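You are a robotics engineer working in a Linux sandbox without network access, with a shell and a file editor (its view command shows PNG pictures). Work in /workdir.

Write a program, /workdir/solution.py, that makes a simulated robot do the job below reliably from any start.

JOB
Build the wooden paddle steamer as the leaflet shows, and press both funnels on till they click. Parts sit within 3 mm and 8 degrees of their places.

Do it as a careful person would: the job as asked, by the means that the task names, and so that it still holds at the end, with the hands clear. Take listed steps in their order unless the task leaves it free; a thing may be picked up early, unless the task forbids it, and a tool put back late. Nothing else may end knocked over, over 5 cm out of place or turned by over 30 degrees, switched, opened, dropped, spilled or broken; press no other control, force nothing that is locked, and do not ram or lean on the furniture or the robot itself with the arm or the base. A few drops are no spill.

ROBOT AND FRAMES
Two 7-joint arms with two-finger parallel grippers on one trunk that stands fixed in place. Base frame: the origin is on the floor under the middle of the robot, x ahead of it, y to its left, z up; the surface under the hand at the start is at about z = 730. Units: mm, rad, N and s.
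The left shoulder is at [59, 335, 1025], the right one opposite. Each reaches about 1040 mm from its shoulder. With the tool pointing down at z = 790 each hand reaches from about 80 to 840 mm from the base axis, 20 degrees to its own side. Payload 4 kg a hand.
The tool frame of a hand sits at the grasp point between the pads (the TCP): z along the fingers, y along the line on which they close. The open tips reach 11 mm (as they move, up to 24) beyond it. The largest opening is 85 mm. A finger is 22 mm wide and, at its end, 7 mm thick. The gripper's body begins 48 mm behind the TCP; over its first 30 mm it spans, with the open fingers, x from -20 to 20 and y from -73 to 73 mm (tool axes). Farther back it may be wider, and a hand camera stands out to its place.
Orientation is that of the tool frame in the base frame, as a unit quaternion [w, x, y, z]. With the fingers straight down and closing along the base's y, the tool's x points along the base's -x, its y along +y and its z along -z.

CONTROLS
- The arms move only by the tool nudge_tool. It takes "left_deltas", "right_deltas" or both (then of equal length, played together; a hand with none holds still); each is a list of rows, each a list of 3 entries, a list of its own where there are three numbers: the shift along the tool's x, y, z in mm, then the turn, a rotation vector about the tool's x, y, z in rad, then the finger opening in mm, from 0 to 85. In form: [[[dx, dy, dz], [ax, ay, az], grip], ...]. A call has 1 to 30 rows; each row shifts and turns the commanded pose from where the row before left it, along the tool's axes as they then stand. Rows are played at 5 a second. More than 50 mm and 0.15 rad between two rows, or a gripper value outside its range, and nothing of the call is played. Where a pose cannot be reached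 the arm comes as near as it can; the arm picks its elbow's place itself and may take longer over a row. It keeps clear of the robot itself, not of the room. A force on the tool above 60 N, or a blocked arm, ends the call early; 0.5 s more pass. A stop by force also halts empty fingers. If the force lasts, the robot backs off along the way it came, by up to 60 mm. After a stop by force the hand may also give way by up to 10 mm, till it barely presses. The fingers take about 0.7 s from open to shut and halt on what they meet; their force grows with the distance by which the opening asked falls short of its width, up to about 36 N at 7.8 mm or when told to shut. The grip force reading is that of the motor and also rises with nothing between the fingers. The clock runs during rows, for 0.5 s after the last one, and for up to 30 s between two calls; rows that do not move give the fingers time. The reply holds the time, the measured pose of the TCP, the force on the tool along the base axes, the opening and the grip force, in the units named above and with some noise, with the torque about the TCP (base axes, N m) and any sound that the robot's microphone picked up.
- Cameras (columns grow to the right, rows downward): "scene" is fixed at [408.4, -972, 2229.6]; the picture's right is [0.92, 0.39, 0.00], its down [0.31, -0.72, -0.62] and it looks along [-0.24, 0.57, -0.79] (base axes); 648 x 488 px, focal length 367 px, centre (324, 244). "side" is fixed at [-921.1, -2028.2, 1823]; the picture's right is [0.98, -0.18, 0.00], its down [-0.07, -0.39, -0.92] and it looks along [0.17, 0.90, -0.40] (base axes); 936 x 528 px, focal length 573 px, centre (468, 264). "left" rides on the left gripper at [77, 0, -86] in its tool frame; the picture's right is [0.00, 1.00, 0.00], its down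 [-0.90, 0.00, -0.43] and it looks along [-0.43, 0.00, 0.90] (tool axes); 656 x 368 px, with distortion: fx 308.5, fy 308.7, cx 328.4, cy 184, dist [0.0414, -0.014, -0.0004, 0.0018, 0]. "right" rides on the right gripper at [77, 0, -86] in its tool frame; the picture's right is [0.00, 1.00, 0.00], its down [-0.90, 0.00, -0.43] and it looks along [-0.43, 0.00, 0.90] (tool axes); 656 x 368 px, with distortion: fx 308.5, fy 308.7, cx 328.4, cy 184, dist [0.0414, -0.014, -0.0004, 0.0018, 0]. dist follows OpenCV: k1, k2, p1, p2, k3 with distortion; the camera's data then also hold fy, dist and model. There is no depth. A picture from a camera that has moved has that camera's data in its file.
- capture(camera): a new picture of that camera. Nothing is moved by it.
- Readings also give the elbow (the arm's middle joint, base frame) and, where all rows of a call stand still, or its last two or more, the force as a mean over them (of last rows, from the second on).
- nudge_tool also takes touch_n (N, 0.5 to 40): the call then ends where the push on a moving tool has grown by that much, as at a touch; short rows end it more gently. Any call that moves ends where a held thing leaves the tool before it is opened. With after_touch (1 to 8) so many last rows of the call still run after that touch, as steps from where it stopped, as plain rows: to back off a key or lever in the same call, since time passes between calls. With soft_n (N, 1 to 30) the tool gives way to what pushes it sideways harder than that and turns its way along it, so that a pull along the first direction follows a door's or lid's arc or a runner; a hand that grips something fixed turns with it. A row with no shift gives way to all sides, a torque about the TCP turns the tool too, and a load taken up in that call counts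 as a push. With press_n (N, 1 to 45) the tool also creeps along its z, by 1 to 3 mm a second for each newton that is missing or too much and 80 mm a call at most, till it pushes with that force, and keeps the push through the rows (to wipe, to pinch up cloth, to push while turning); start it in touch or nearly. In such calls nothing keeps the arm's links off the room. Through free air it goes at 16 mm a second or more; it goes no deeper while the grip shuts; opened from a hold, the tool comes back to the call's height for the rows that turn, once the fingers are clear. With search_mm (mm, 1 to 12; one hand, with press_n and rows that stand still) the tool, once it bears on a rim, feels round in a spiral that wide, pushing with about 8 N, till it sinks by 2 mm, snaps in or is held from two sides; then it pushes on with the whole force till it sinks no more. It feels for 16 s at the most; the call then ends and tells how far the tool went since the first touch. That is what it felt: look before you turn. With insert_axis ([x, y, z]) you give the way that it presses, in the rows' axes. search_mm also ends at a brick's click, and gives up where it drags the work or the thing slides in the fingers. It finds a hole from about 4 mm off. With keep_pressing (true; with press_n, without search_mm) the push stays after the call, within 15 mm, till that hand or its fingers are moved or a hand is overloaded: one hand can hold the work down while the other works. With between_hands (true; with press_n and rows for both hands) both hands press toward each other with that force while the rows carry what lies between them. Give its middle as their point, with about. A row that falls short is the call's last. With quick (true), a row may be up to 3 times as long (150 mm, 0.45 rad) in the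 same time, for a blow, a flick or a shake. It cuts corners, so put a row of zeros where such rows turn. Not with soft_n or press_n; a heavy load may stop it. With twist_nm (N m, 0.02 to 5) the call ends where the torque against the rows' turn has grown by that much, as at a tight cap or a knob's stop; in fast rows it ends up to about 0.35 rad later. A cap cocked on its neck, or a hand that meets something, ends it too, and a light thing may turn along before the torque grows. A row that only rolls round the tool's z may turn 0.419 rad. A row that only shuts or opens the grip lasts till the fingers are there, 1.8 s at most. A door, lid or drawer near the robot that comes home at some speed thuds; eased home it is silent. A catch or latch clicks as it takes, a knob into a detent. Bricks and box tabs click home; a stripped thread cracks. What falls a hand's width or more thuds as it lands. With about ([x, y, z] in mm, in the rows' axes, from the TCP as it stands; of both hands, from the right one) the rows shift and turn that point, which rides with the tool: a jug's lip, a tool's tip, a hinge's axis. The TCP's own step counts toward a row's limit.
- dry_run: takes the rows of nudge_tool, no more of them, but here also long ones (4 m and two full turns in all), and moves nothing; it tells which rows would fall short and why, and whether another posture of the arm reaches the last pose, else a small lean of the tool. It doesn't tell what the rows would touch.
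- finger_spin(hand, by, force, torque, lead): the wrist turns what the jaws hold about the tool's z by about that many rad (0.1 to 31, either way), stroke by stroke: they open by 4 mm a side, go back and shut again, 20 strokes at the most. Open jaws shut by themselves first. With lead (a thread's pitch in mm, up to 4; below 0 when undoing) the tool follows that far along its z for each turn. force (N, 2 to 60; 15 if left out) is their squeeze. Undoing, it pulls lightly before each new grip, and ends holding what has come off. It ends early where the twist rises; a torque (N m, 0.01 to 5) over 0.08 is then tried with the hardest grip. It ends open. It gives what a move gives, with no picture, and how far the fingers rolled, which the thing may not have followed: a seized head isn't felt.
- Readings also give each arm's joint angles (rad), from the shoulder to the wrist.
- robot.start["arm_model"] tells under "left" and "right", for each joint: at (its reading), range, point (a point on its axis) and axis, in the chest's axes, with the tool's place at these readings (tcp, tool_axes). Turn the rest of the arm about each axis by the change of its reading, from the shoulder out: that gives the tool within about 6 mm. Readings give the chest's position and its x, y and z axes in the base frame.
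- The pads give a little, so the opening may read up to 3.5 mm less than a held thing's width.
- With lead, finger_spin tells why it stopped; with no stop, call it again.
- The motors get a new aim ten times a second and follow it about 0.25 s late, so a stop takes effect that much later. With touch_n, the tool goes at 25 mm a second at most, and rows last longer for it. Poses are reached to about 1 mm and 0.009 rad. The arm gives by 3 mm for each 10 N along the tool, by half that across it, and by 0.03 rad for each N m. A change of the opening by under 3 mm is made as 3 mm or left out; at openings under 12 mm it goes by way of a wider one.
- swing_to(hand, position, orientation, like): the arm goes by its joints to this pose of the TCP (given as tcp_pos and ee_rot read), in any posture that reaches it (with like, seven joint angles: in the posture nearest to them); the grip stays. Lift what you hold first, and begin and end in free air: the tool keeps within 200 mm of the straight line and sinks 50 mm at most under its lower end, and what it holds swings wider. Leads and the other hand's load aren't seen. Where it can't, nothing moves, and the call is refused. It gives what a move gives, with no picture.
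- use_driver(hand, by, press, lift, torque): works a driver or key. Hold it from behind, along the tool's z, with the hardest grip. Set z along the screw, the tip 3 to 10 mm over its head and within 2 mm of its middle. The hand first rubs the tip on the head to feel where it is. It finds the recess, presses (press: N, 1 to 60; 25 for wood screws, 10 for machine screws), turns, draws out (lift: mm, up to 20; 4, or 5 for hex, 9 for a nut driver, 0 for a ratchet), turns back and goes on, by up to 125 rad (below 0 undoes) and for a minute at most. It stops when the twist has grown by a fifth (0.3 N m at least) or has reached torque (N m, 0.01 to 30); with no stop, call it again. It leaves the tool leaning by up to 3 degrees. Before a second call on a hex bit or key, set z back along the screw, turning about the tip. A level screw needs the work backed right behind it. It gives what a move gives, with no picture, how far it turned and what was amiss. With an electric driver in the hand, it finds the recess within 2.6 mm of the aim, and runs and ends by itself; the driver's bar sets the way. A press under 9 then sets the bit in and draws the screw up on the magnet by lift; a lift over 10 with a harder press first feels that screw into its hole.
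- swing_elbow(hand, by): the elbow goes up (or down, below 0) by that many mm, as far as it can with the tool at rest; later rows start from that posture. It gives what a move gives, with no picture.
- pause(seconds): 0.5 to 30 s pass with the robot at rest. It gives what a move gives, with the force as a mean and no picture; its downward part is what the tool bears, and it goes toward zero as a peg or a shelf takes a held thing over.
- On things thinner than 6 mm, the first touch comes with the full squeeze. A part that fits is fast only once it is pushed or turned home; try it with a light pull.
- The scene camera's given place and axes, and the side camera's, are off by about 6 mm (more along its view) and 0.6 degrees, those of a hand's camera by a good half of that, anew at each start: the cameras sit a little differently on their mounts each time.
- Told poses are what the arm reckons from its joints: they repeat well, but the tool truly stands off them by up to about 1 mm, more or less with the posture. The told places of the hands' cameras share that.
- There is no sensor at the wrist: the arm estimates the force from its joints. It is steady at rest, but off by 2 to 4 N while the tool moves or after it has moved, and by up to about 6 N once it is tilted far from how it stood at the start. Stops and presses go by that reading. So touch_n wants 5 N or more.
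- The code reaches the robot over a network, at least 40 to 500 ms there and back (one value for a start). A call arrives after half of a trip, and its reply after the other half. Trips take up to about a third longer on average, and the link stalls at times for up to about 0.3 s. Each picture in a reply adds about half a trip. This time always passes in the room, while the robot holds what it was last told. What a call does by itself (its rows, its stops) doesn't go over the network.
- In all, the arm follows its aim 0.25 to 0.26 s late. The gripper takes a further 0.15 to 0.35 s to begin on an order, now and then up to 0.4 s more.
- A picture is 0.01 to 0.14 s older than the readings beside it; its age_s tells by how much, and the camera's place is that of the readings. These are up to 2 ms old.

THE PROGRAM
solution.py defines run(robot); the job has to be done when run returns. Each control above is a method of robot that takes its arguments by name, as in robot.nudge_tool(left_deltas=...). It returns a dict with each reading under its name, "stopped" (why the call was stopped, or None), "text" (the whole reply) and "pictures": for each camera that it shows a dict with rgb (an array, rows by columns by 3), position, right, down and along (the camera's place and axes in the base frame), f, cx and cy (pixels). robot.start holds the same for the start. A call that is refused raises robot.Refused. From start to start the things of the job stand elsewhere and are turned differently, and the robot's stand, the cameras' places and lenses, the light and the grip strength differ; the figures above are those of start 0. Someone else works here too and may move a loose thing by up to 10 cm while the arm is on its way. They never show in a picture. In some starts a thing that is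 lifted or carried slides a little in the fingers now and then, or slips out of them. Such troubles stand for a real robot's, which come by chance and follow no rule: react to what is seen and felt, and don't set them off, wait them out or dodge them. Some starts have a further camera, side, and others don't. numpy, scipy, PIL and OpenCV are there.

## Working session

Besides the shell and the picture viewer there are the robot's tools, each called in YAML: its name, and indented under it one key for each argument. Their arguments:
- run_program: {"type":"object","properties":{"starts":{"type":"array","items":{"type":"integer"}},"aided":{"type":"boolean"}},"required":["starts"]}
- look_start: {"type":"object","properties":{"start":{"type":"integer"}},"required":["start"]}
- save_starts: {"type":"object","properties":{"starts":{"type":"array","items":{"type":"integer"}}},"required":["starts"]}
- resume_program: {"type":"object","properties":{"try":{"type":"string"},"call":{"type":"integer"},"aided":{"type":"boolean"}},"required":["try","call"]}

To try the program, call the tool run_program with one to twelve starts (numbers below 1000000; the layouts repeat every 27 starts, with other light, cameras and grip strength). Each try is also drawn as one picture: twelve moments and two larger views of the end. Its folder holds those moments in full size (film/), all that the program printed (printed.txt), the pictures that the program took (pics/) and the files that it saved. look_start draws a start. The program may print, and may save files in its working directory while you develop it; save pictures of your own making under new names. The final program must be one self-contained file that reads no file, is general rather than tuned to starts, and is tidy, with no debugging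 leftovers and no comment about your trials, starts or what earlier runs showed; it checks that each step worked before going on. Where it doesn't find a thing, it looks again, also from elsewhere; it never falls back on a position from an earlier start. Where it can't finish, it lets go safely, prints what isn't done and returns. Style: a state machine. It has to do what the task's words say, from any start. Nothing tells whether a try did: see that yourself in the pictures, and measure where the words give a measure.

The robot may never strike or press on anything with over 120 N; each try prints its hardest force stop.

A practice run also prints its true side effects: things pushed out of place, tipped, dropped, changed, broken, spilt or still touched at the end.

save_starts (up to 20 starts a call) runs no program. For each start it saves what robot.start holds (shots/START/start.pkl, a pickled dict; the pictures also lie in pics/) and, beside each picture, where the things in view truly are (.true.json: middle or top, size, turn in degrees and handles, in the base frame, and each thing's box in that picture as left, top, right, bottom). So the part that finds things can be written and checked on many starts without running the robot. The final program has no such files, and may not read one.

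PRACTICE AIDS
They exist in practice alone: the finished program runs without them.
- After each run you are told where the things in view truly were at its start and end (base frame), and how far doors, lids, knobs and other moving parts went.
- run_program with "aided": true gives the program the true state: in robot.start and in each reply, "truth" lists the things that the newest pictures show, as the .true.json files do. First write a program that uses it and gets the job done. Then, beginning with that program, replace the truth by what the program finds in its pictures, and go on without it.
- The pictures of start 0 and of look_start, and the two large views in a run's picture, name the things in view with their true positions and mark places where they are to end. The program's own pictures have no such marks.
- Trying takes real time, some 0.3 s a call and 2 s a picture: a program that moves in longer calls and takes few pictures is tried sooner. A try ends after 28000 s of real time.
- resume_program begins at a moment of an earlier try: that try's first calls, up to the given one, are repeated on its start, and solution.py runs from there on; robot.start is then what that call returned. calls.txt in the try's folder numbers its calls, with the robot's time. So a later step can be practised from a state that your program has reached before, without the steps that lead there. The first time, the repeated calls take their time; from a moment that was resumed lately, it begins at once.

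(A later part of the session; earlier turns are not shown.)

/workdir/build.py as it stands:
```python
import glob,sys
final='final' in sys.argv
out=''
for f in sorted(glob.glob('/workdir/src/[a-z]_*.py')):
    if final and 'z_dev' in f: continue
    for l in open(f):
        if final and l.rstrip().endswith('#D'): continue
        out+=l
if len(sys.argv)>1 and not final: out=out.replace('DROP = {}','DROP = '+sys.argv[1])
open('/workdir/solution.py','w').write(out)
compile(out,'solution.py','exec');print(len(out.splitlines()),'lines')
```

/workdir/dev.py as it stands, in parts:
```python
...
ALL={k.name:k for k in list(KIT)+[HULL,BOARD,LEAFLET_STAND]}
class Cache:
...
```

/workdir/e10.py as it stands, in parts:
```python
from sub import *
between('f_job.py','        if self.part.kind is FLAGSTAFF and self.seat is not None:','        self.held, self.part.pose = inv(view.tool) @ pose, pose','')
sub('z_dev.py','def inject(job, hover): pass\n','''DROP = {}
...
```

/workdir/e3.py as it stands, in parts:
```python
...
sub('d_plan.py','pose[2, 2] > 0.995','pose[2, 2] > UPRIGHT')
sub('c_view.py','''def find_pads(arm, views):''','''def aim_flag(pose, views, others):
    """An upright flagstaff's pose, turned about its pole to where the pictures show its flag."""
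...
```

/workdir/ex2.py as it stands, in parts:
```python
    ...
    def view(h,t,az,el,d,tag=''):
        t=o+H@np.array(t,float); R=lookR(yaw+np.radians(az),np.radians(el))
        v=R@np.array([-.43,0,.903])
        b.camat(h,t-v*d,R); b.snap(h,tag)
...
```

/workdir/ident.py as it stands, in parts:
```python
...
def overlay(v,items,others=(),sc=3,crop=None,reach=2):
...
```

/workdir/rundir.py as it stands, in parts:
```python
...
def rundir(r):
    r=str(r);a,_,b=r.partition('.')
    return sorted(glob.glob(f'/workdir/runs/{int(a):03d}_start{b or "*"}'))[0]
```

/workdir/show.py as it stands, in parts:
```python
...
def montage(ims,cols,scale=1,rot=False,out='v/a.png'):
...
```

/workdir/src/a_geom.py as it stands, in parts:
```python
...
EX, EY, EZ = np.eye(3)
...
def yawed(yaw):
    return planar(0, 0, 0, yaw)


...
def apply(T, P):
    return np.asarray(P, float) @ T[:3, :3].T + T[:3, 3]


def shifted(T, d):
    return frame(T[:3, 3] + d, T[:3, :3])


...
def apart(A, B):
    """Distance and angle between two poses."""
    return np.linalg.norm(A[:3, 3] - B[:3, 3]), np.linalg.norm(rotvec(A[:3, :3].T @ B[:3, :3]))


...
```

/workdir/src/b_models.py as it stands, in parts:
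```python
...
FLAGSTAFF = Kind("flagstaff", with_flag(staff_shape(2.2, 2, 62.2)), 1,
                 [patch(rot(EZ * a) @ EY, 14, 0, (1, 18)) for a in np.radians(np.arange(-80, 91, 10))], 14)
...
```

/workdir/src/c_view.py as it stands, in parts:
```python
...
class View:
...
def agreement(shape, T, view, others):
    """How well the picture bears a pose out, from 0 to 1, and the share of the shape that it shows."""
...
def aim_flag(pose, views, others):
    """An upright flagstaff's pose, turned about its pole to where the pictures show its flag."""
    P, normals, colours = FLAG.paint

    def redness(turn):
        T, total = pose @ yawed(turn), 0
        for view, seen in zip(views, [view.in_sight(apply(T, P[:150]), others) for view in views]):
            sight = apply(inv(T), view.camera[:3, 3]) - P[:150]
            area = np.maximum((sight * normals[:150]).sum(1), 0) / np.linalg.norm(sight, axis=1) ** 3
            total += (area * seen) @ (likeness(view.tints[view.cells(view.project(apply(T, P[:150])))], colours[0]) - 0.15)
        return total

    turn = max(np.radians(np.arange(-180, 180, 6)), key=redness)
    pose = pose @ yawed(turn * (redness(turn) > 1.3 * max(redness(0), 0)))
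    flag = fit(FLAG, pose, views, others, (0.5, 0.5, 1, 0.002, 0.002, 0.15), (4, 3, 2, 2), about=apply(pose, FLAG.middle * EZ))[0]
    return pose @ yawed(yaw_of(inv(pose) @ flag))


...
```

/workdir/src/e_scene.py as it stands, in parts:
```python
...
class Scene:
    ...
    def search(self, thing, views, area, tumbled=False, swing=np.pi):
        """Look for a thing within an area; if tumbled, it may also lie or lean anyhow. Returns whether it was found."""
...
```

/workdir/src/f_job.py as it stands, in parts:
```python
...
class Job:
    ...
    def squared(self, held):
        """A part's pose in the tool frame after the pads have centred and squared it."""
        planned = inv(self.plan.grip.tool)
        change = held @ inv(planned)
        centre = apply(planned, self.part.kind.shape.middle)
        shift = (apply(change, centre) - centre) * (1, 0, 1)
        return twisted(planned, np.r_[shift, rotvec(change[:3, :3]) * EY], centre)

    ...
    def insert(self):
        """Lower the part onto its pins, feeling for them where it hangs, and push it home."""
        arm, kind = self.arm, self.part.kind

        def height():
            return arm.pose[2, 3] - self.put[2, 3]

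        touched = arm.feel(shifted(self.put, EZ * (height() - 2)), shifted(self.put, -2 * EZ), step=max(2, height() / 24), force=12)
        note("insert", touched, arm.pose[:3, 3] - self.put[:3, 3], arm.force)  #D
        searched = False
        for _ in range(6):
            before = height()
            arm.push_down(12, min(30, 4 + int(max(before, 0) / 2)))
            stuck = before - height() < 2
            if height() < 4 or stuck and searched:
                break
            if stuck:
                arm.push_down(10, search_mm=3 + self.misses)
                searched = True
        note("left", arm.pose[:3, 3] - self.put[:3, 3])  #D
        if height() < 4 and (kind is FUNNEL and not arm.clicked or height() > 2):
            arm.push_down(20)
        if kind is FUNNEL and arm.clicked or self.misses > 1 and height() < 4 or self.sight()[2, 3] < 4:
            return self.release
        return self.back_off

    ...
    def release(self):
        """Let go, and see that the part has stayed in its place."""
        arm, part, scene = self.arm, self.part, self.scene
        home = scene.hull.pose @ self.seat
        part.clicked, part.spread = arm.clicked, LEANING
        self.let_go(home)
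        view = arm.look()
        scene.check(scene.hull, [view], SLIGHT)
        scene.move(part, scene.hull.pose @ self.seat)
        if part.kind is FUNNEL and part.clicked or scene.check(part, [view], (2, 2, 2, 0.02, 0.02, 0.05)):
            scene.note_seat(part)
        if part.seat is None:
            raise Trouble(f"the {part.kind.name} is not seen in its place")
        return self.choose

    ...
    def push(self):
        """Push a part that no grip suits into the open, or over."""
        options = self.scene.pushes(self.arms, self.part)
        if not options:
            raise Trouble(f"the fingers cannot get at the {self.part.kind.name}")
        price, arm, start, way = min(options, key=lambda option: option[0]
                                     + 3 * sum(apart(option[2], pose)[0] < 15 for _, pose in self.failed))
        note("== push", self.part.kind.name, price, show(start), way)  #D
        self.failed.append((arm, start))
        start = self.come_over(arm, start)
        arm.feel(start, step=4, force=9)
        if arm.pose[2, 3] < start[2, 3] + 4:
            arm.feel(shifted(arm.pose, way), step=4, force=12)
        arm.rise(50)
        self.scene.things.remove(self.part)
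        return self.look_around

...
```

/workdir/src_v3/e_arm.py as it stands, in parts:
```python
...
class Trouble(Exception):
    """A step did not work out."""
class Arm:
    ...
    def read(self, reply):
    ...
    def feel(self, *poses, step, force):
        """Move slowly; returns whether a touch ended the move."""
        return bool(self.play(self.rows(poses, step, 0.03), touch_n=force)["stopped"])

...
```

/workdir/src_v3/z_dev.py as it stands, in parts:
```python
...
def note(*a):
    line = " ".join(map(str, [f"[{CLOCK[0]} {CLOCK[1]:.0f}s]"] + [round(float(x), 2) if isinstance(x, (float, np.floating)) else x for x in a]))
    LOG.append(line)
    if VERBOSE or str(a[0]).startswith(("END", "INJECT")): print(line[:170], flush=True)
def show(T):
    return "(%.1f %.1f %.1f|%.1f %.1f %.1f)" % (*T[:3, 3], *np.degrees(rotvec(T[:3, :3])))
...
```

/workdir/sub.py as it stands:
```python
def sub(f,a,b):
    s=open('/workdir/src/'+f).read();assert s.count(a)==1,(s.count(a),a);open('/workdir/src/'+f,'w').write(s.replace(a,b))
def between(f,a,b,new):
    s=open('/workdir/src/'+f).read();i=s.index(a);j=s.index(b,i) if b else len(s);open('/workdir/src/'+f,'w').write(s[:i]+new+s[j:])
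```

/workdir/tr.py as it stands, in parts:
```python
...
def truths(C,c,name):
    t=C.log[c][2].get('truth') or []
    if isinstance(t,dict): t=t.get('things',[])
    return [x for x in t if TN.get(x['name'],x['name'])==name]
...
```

View /workdir/v/a.png

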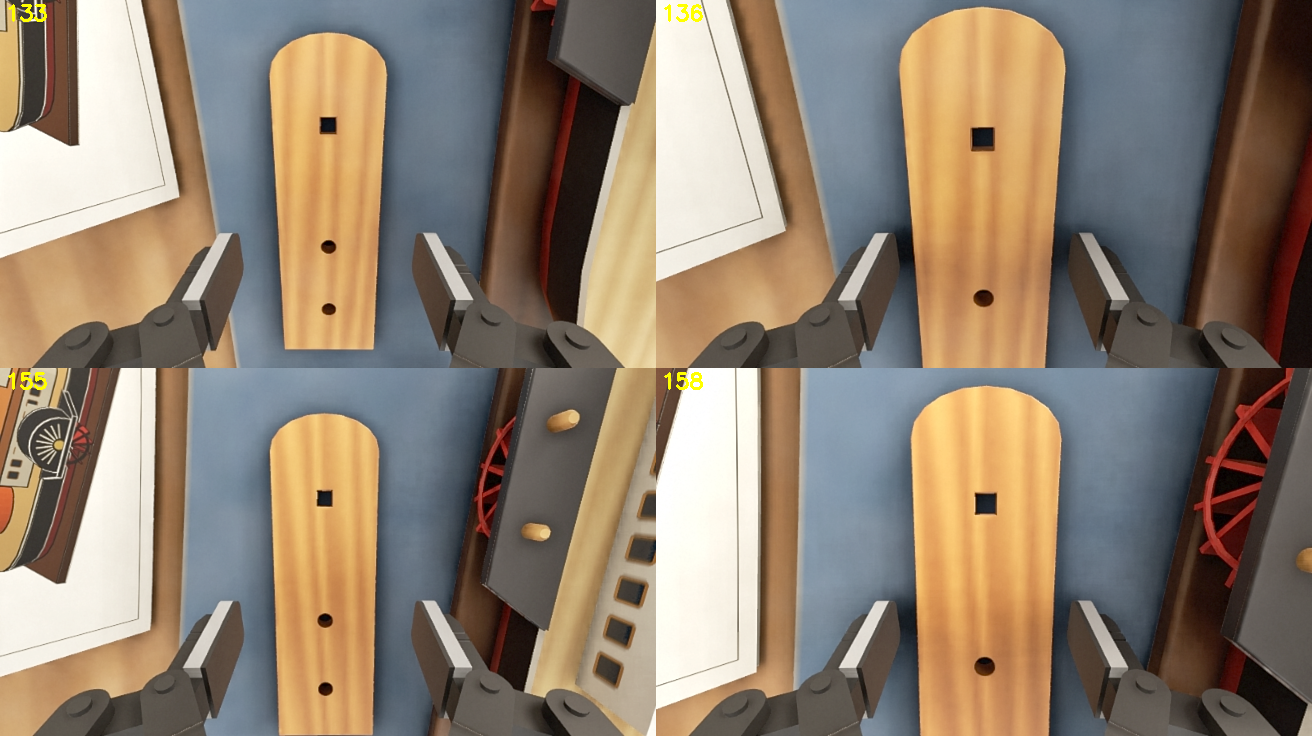

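```bash
cd /workdir && sleep 575; tail -n +15 o1.txt | cut -c1-150; tail -n +13 o2.txt | cut -c1-150
```

```text
23.5 187 wheelhouse was 0.86 now 0.86 0.74 0.73 0.73 0.73 0.73 0.73 16s true tilt 0 (array([ 0., -0., -1.]), 0)
23.5 252 paddle box was 0.62 now 0.62 0.53 0.53 0.31 0.29 0.28 0.28 21s true tilt 90 (array([-1., -1.,  0.]), 90)
23.5 364 lifeboat was 0.7 now 0.7  0.6  0.6  0.59 0.53 0.37 0.37 10s true tilt 89 (array([-1., -0., -1.]), 88)
23.5 459 flagstaff was 0.55 now 0.55 0.49 0.48 0.48 0.47 0.46 0.44 222s true tilt 90 (array([-1., -0., -1.]), 90)
22.1 79 sun deck was 0.86 now 0.86 0.79 0.73 0.73 0.67 0.67 0.54 18s true tilt 0 (array([-0.,  0., -1.]), 0)
22.1 209 wheelhouse was 0.66 now 0.66 0.57 0.57 0.27 0.26 0.26 0.25 20s true tilt 86 (array([ 0.,  1., -0.]), 86)
22.1 266 paddle box was 0.68 now 0.68 0.67 0.59 0.58 0.58 0.58 0.39 14s true tilt 0 (array([ 1.,  1., -1.]), 0)
22.1 373 mast was 0.56 now 0.55 0.23 0.18 0.16 0.14 0.11 0.11 93s true tilt 43 (array([ 0.,  0., -0.]), 43)
22.1 416 mast was 0.6 now 0.6  0.52 0.51 0.18 0.16 0.16 0.15 82s true tilt 89 (array([ 1.,  1., -1.]), 89)
17.0 100 funnel was 0.61 now 0.6  0.53 0.52 0.52 0.51 0.22 0.18 18s true tilt 0 (array([-0.,  1., -2.]), 0)
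17.0 169 wheelhouse was 0.87 now 0.88 0.76 0.75 0.75 0.75 0.75 0.75 16s true tilt 0 (array([ 0.,  1., -2.]), 0)
17.0 212 paddle box was 0.56 now 0.54 0.53 0.53 0.53 0.52 0.51 0.51 18s true tilt 10 (array([ 1.,  3., -1.]), 1)
17.0 323 paddle box was 0.61 now 0.61 0.54 0.54 0.38 0.38 0.35 0.3  29s true tilt 90 (array([ 0.,  0., -1.]), 90)
17.1 129 funnel was 0.6 now 0.6  0.53 0.53 0.52 0.52 0.52 0.52 17s true tilt 0 (array([ 1., -0., -1.]), 0)
17.1 206 wheelhouse was 0.87 now 0.87 0.74 0.74 0.74 0.74 0.74 0.74 15s true tilt 0 (array([ 1., -1., -1.]), 0)
17.1 249 paddle box was 0.34 now 0.5  0.5  0.5  0.5  0.3  0.29 0.29 33s true tilt 107 (array([ 0., -0.,  1.]), 107)
21.21 352 flagstaff was 0.54 now 0.53 0.5  0.47 0.44 0.42 0.41 0.38 328s true tilt 90 (array([-0., -0.,  0.]), 90)
21.23 240 lifeboat was 0.66 now 0.66 0.59 0.59 0.59 0.59 0.58 0.58 14s true tilt 89 (array([ 1., -1., -0.]), 88)
21.23 312 mast was 0.18 now 0.46 0.46 0.15 0.12 0.12 0.11 0.1  96s true tilt 57 (array([-0., -0.,  1.]), 57)
21.23 647 mast was 0.53 now 0.54 0.48 0.47 0.16 0.15 0.14 0.12 87s true tilt 89 (array([-1., -1., -1.]), 89)
22.3 54 saloon block was 0.82 now 0.82 0.71 0.69 0.69 0.6  0.6  0.5  24s true tilt 0 (array([-0., -0.,  0.]), 0)
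22.3 115 sun deck was 0.85 now 0.86 0.79 0.73 0.73 0.67 0.67 0.52 16s true tilt 0 (array([ 1.,  0., -0.]), 0)
22.3 158 funnel was 0.53 now 0.53 0.46 0.45 0.45 0.45 0.45 0.19 17s true tilt 0 (array([ 1.,  0., -1.]), 0)
22.3 224 wheelhouse was 0.61 now 0.61 0.52 0.52 0.52 0.52 0.24 0.22 22s true tilt 86 (array([-1.,  0., -0.]), 86)
22.3 267 paddle box was 0.53 now 0.53 0.46 0.46 0.39 0.39 0.29 0.23 31s true tilt 0 (array([ 0., -0., -1.]), 0)
22.3 311 paddle box was 0.51 now 0.51 0.44 0.44 0.28 0.25 0.25 0.24 25s true tilt 90 (array([ 1.,  1., -0.]), 90)
22.3 357 capstan was 0.63 now 0.63 0.62 0.54 0.54 0.54 0.54 0.45 11s true tilt 0 (array([ 0., -0., -0.]), 0)
22.3 424 mast was 0.53 now 0.53 0.47 0.47 0.31 0.29 0.29 0.26 75s true tilt 89 (array([-1.,  0., -1.]), 89)
17.2 170 wheelhouse was 0.6 now 0.61 0.52 0.52 0.22 0.21 0.21 0.19 21s true tilt 86 (array([ 0.,  0., -0.]), 86)
17.2 243 paddle box was 0.58 now 0.57 0.57 0.51 0.5  0.5  0.5  0.26 28s true tilt 0 (array([ 2., -1., -2.]), 0)
17.2 330 lifeboat was 0.66 now 0.66 0.57 0.57 0.57 0.57 0.49 0.47 15s true tilt 0 (array([ 1., -0.,  0.]), 0)
17.3 114 funnel was 0.55 now 0.54 0.48 0.48 0.48 0.47 0.47 0.47 15s true tilt 0 (array([ 1.,  0., -0.]), 0)
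17.3 159 funnel was 0.54 now 0.54 0.47 0.47 0.46 0.46 0.11 0.11 16s true tilt 0 (array([ 0., -1., -1.]), 0)
17.3 202 wheelhouse was 0.47 now 0.48 0.42 0.42 0.4  0.4  0.31 0.21 22s true tilt 180 (array([ 0., -0.,  0.]), 180)
17.3 296 paddle box was 0.54 now 0.54 0.46 0.46 0.34 0.34 0.28 0.25 18s true tilt 90 (array([1., 1., 0.]), 90)
17.3 443 capstan was 0.67 now 0.67 0.6  0.47 0.47 0.42 0.41 0.41 7s true tilt 0 (array([ 0., -1., -0.]), 0)
```

```bash
cd /workdir && for i in $(seq 57); do pgrep -f t24.py >/dev/null || break; sleep 10; done; tail -n +20 o1.txt | cut -c1-150; tail -n +26 o2.txt | cut -c1-150
```

```text
22.1 209 wheelhouse was 0.66 now 0.66 0.57 0.57 0.27 0.26 0.26 0.25 20s true tilt 86 (array([ 0.,  1., -0.]), 86)
22.1 266 paddle box was 0.68 now 0.68 0.67 0.59 0.58 0.58 0.58 0.39 14s true tilt 0 (array([ 1.,  1., -1.]), 0)
22.1 373 mast was 0.56 now 0.55 0.23 0.18 0.16 0.14 0.11 0.11 93s true tilt 43 (array([ 0.,  0., -0.]), 43)
22.1 416 mast was 0.6 now 0.6  0.52 0.51 0.18 0.16 0.16 0.15 82s true tilt 89 (array([ 1.,  1., -1.]), 89)
17.0 100 funnel was 0.61 now 0.6  0.53 0.52 0.52 0.51 0.22 0.18 18s true tilt 0 (array([-0.,  1., -2.]), 0)
17.0 169 wheelhouse was 0.87 now 0.88 0.76 0.75 0.75 0.75 0.75 0.75 16s true tilt 0 (array([ 0.,  1., -2.]), 0)
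17.0 212 paddle box was 0.56 now 0.54 0.53 0.53 0.53 0.52 0.51 0.51 18s true tilt 10 (array([ 1.,  3., -1.]), 1)
17.0 323 paddle box was 0.61 now 0.61 0.54 0.54 0.38 0.38 0.35 0.3  29s true tilt 90 (array([ 0.,  0., -1.]), 90)
17.1 129 funnel was 0.6 now 0.6  0.53 0.53 0.52 0.52 0.52 0.52 17s true tilt 0 (array([ 1., -0., -1.]), 0)
17.1 206 wheelhouse was 0.87 now 0.87 0.74 0.74 0.74 0.74 0.74 0.74 15s true tilt 0 (array([ 1., -1., -1.]), 0)
17.1 249 paddle box was 0.34 now 0.5  0.5  0.5  0.5  0.3  0.29 0.29 33s true tilt 107 (array([ 0., -0.,  1.]), 107)
17.2 243 paddle box was 0.58 now 0.57 0.57 0.51 0.5  0.5  0.5  0.26 28s true tilt 0 (array([ 2., -1., -2.]), 0)
17.2 330 lifeboat was 0.66 now 0.66 0.57 0.57 0.57 0.57 0.49 0.47 15s true tilt 0 (array([ 1., -0.,  0.]), 0)
17.3 114 funnel was 0.55 now 0.54 0.48 0.48 0.48 0.47 0.47 0.47 15s true tilt 0 (array([ 1.,  0., -0.]), 0)
17.3 159 funnel was 0.54 now 0.54 0.47 0.47 0.46 0.46 0.11 0.11 16s true tilt 0 (array([ 0., -1., -1.]), 0)
17.3 202 wheelhouse was 0.47 now 0.48 0.42 0.42 0.4  0.4  0.31 0.21 22s true tilt 180 (array([ 0., -0.,  0.]), 180)
17.3 296 paddle box was 0.54 now 0.54 0.46 0.46 0.34 0.34 0.28 0.25 18s true tilt 90 (array([1., 1., 0.]), 90)
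17.3 443 capstan was 0.67 now 0.67 0.6  0.47 0.47 0.42 0.41 0.41 7s true tilt 0 (array([ 0., -1., -0.]), 0)
17.3 533 flagstaff was 0.58 now 0.58 0.5  0.5  0.5  0.5  0.5  0.44 144s true tilt 90 (array([ 0.,  1., -1.]), 90)
```

```bash
cd /workdir && cat > t27.py <<'E'
from tr import *
r=sys.argv[1];C=Cache(r);on=False
for l in open(rundir(r)+'/log.txt').read().splitlines():
    c=int(l[1:].split()[0])
    if '== flagstaff' in l and c>=int(sys.argv[2]): on=True
    if '== mast' in l: on=False
    if on and re.search('==|check flag|held|off|seat flag|TROUBLE|width',l):
        T=truths(C,c,'flagstaff');H=truths(C,c,'hull')
        print(l[:125], ('TRUE yaw %d tilt %d'%(T[0]['yaw']-(H[0]['yaw'] if H else 0),T[0]['tilt'])) if T else '')
E
python t27.py 23.5 455
```

```text
[459 712s] == flagstaff left 20.3 w 14 lean [17, 74] [ 3.85 21.83 19.6 ] 30 19  TRUE yaw 5 tilt 90
[464 746s]    check flagstaff 0.71 0.94 (-0.3 -0.3 -0.3|0.1 -0.1 0.0) TRUE yaw 5 tilt 90
[467 751s]    check flagstaff 0.74 0.98 (-0.0 -0.3 0.2|0.1 0.1 -0.0) TRUE yaw 5 tilt 90
[468 752s] width 13.7 [-0.2 -0.4  1. ] TRUE yaw 5 tilt 90
[472 762s] held 0.42 (-0.4 0.0 0.2|-0.0 0.5 0.1) 0.41 (-0.5 0.0 0.2|-0.0 0.7 0.1) TRUE yaw 195 tilt 0
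[472 762s]    off (-0.2 0.9 38.9|0.4 -0.3 0.1) TRUE yaw 195 tilt 0
[474 764s] held 0.39 (-0.4 0.0 0.2|-0.0 0.5 0.1) 0.38 (-0.5 0.0 0.2|-0.0 0.7 0.1) TRUE yaw 195 tilt 0
[474 764s]    off (-0.5 -0.2 18.9|0.2 0.1 -0.6) TRUE yaw 195 tilt 0
[477 769s] held 0.14 (-0.0 0.0 0.0|-0.0 0.2 0.0) 0.16 (-7.3 -0.0 -1.2|-0.0 7.0 0.1) TRUE yaw 196 tilt 2
[477 769s]    off (1.8 0.3 -0.3|-1.4 0.2 0.5) TRUE yaw 196 tilt 2
[481 773s]    check flagstaff 0.56 0.79 (0.4 -1.3 -0.6|0.0 0.1 -0.8) TRUE yaw 196 tilt 0
[481 773s]    seat flagstaff (-0.7 1.1 -0.6|0.2 -0.0 -165.8) TRUE yaw 196 tilt 0
[481 773s] TROUBLE release the flagstaff is not seen in its place (597.9 94.5 846.0|4.2 105.6 -3.0) TRUE yaw 196 tilt 0
[493 794s]    check flagstaff 0.31 1.0 (-0.3 1.3 0.5|0.0 0.1 -5.1) TRUE yaw 196 tilt 0
[493 794s]    seat flagstaff (-1.0 2.3 1.2|-0.1 -0.3 -171.0) TRUE yaw 196 tilt 0
[493 794s] == flagstaff left 2.6 w 14 lean [0, 0] [ 0.    0.   25.89] 30 24  TRUE yaw 196 tilt 0
[498 805s]    check flagstaff 0.64 1.0 (0.4 1.9 -0.2|0.0 0.1 5.8) TRUE yaw 196 tilt 0
[501 812s]    check flagstaff 0.45 0.82 (0.7 -0.0 -0.5|0.0 0.1 151.3) TRUE yaw 196 tilt 0
[502 815s] width 14.1 [ 0.5 -0.4  1.1] TRUE yaw 196 tilt 0
[506 824s] held 0.09 (0.1 0.1 0.2|-0.1 -0.0 0.0) 0.24 (-1.5 0.1 -9.4|0.0 5.5 0.0) TRUE yaw 1 tilt 0
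[506 824s]    off (0.3 -0.2 40.1|0.1 0.3 0.0) TRUE yaw 1 tilt 0
[508 826s] held 0.17 (0.1 0.1 0.2|-0.1 0.1 0.0) 0.29 (-1.9 0.2 -8.1|0.1 7.3 0.0) TRUE yaw 0 tilt 1
[508 826s]    off (0.7 -0.5 20.1|-0.2 -0.2 -0.4) TRUE yaw 0 tilt 1
[513 852s] held 0.18 (0.1 0.2 0.1|-0.1 0.0 0.0) 0.28 (-1.4 0.1 -8.2|-0.0 6.0 0.0) TRUE yaw 1 tilt 1
[513 852s]    off (2.3 -2.7 15.6|1.0 -0.4 0.3) TRUE yaw 1 tilt 1
[515 853s] held 0.18 (0.0 0.2 0.1|-0.1 -0.1 0.0) 0.25 (0.3 0.1 -8.6|-0.1 -0.4 0.0) TRUE yaw 1 tilt 1
[515 853s]    off (-1.2 -4.8 17.5|0.2 0.2 0.3) TRUE yaw 1 tilt 1
[517 854s] held 0.17 (-0.0 0.2 0.1|-0.0 0.0 0.0) 0.27 (-2.0 0.2 1.7|0.0 7.8 0.0) TRUE yaw 1 tilt 0
[517 854s]    off (0.1 -0.4 18.3|0.2 0.2 0.3) TRUE yaw 1 tilt 0
[522 880s] held 0.19 (-0.0 0.2 0.0|-0.0 -0.0 0.0) 0.27 (-1.6 0.1 -8.3|-0.0 6.0 0.0) TRUE yaw 1 tilt 0
[522 880s]    off (-0.5 0.9 15.7|0.4 0.0 -0.2) TRUE yaw 1 tilt 0
[524 881s] held 0.2 (0.0 0.2 0.1|-0.0 -0.0 0.0) 0.29 (-1.3 0.1 -9.0|-0.0 5.2 0.0) TRUE yaw 1 tilt 0
[524 881s]    off (-0.6 -2.3 16.4|-0.2 -0.1 -0.2) TRUE yaw 1 tilt 0
[526 882s] held 0.19 (0.0 0.2 0.0|-0.1 -0.0 0.0) 0.27 (-2.0 0.2 1.4|-0.1 7.5 0.0) TRUE yaw 1 tilt 0
[526 882s]    off (0.8 0.0 19.2|-0.2 -0.1 -0.2) TRUE yaw 1 tilt 0
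[529 898s] push 10 {'search_mm': 5}  sank and bears again, or is held from [-1.1 -0.2  1.4] 816.4 TRUE yaw 1 tilt 1
[534 903s]    check flagstaff 0.01 1.0 (0.5 -1.0 -0.0|0.0 -0.0 -1.1) TRUE yaw 1 tilt 72
[534 903s] TROUBLE release the flagstaff is not seen in its place (655.4 110.2 872.0|-90.8 155.2 -1.8) TRUE yaw 1 tilt 72
[545 920s]    check flagstaff 0.01 0.99 (0.1 -0.1 -0.3|-0.0 0.0 -4.0) TRUE yaw 1 tilt 72
[545 920s]    seat flagstaff (-54.5 7.3 -45.0|0.2 -71.9 0.4) TRUE yaw 1 tilt 72
[545 920s] == flagstaff left 3.4 w 14 lean [16, 56] [14.49  0.   24.56] 30 24  TRUE yaw 1 tilt 72
[550 958s]    check flagstaff 0.55 1.0 (-0.2 0.3 0.1|-0.2 0.1 -0.1) TRUE yaw 1 tilt 72
[553 962s]    check flagstaff 0.52 1.0 (-0.1 0.2 0.0|0.2 0.0 0.0) TRUE yaw 1 tilt 72
[554 964s] width 14.1 [0.  0.1 1.8] TRUE yaw -8 tilt 72
[557 972s] held 0.55 (0.1 -0.2 0.2|-0.2 0.1 -0.1) 0.56 (1.2 -0.2 -1.1|-0.2 0.8 -0.1) TRUE yaw 208 tilt 1
[557 972s]    off (0.3 -0.2 39.2|0.5 0.2 -0.1) TRUE yaw 208 tilt 1
[559 974s] held 0.57 (0.1 -0.2 0.1|-0.1 0.0 -0.1) 0.58 (0.2 -0.2 0.0|-0.1 0.1 -0.1) TRUE yaw 208 tilt 1
[559 974s]    off (-0.0 0.8 19.6|0.1 -0.1 -0.0) TRUE yaw 208 tilt 1
[562 978s] held 0.57 (0.3 -0.1 0.1|-0.1 -0.0 -0.0) 0.59 (0.4 -0.1 0.1|-0.2 -0.1 -0.1) TRUE yaw 208 tilt 0
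[562 978s]    off (0.2 -0.2 1.7|-0.3 0.6 0.1) TRUE yaw 208 tilt 0
[566 982s]    check flagstaff 0.65 1.0 (-0.1 0.1 0.1|-0.0 -0.0 -2.7) TRUE yaw 208 tilt 0
[566 982s]    seat flagstaff (0.2 -0.0 0.1|-0.0 0.0 -152.7) TRUE yaw 208 tilt 0
[566 982s] TROUBLE release the flagstaff is not seen in its place (631.9 122.0 861.0|112.3 -78.0 59.9) TRUE yaw 208 tilt 0
[577 998s]    check flagstaff 0.59 1.0 (1.3 -0.2 1.0|0.0 0.0 0.5) TRUE yaw 208 tilt 0
[577 998s]    seat flagstaff (-0.4 0.5 -0.4|0.1 -0.2 -152.3) TRUE yaw 208 tilt 0
[577 998s] == flagstaff left 2.5 w 14 lean [0, 0] [ 0.    0.   25.89] 30 24  TRUE yaw 208 tilt 0
[582 1004s]    check flagstaff 0.67 1.0 (-0.3 0.5 0.0|0.1 -0.0 -0.5) TRUE yaw 208 tilt 0
[585 1011s]    check flagstaff 0.78 0.85 (-0.4 -0.1 -0.3|-0.0 -0.1 0.2) TRUE yaw 208 tilt 0
[586 1014s] width 13.7 [-0.6  0.2  0.8] TRUE yaw 207 tilt 1
[589 1022s] held 0.43 (-0.1 0.3 -0.1|0.1 0.0 -0.0) 0.43 (0.0 0.3 -0.3|0.1 0.1 -0.0) TRUE yaw -1 tilt 1
[589 1022s]    off (0.5 -0.1 39.6|-0.2 -0.1 -0.3) TRUE yaw -1 tilt 1
[591 1023s] held 0.45 (-0.0 0.3 -0.1|0.1 0.1 -0.0) 0.58 (-0.0 0.3 0.6|0.2 -0.8 0.0) TRUE yaw -1 tilt 1
[591 1023s]    off (-0.1 -1.0 18.6|-0.6 -0.7 -0.4) TRUE yaw -1 tilt 1
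[594 1035s] push 10 {'search_mm': 3}  sank and bears again, or is held from [-0.5 -0.2  2.5] 820.1 TRUE yaw -1 tilt 3
[597 1038s] held 0.34 (0.0 0.4 0.1|0.2 -0.1 0.0) 0.43 (1.4 0.4 -0.0|0.2 -5.1 0.0) TRUE yaw -1 tilt 2
[597 1038s]    off (-1.0 0.8 1.2|-0.3 -4.1 0.1) TRUE yaw -1 tilt 2
[601 1043s]    check flagstaff 0.68 0.99 (-0.5 0.1 -0.3|-0.1 -0.0 -1.1) TRUE yaw -1 tilt 0
[601 1043s]    seat flagstaff (-0.5 0.1 -0.3|-0.1 -0.0 -1.1) TRUE yaw -1 tilt 0
```

```bash
cd /workdir && cat > t28.py <<'E'
from tr import *
C=Cache('23.5');ims=[]
for c in (498,501,506,508):
    v=C.view(c);F=[f for f in C.d['fits'][c] if f[0]=='flagstaff'];f=F[0]
    ims.append(overlay(v,[(FLAGSTAFF.shape,f[1])],2,[(ALL[n].shape,T) for n,T in f[3]])[150:730,380:930])
    if c==501:
        for a in range(-180,180,30): print(a,agreement(FLAGSTAFF.shape,f[1]@yawed(np.radians(a)),v,[(ALL[n].shape,T) for n,T in f[3]]))
montage(ims,4,0.7)
E
python t28.py
```

```text
-180 (np.float64(0.6782774327417019), np.float64(0.8491084199068072))
-150 (np.float64(0.660090226110459), np.float64(0.7391954193624828))
-120 (np.float64(0.6190237071382336), np.float64(0.6513058513662329))
-90 (np.float64(0.5893811547583261), np.float64(0.6099496163016946))
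-60 (np.float64(0.5257629018269856), np.float64(0.6772058192328241))
-30 (np.float64(0.4006027091966667), np.float64(0.8034157792711106))
0 (np.float64(0.4464729740344963), np.float64(0.817301533739968))
30 (np.float64(0.4029922390013203), np.float64(0.8380517135123592))
60 (np.float64(0.4345953944190281), np.float64(0.7665264432366335))
90 (np.float64(0.5414495845026382), np.float64(0.6466136858200662))
120 (np.float64(0.5767056686533744), np.float64(0.6242378458748681))
150 (np.float64(0.6219133355387609), np.float64(0.6792761727495128))
```

View /workdir/v/a.png

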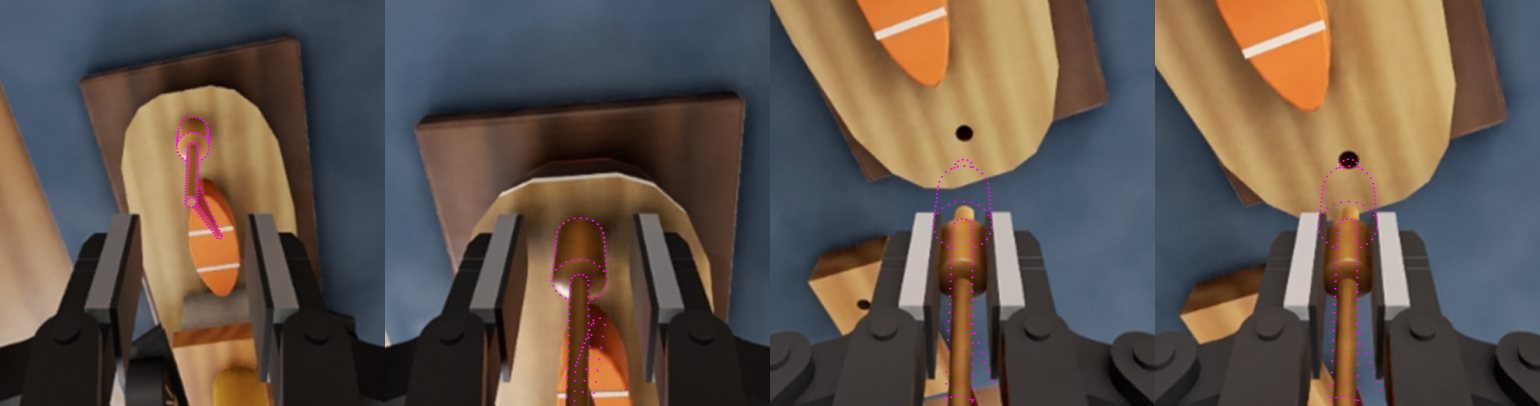

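```bash
cd /workdir && cat > ed.py <<'E'
from sub import *
sub('f_job.py','centre = apply(planned, self.part.kind.shape.middle)','centre = apply(planned, self.part.kind.shape.middle * EZ)')
sub('c_view.py','''    turn = max(np.radians(np.arange(-180, 180, 6)), key=redness)
    pose = pose @ yawed(turn * (redness(turn) > 1.3 * max(redness(0), 0)))
''','''    def whole(turn):
        return sum(agreement(FLAGSTAFF.shape, pose @ yawed(turn), view, others)[0] for view in views)

    turn = max(np.radians(np.arange(-180, 180, 6)), key=redness)
    if redness(turn) > 1.3 * max(redness(0), 0) and whole(turn) > 0.8 * whole(0):
        pose = pose @ yawed(turn)
''')
sub('f_job.py','''        if part.seat is None:
            raise Trouble(f"the {part.kind.name} is not seen in its place")
''','''        if part.seat is None:
            raise Trouble(f"the {part.kind.name} does not yet stand as the leaflet shows")
''')
sub('f_job.py','''        touched = arm.feel(shifted(self.put, EZ * (height() - 2)), shifted(self.put, -2 * EZ), step=max(2, height() / 24), force=12)
        note("insert", touched, arm.pose''','''        arm.feel(shifted(self.put, EZ * (height() - 2)), shifted(self.put, -2 * EZ), step=max(2, height() / 24), force=12)
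        note("insert", arm.pose''')
sub('f_job.py','''        price, arm, start, way = min(options, key=lambda option: option[0]
                                     + 3 * sum(apart(option[2], pose)[0] < 15 for _, pose in self.failed))
        note("== push", self.part.kind.name, price, show(start), way)  #D''','''        _, arm, start, way = min(options, key=lambda option: option[0]
                                 + 3 * sum(apart(option[2], pose)[0] < 15 for _, pose in self.failed))
        note("== push", self.part.kind.name, show(start), way)  #D''')
E
python ed.py && python build.py
```

```text
2150 lines
```

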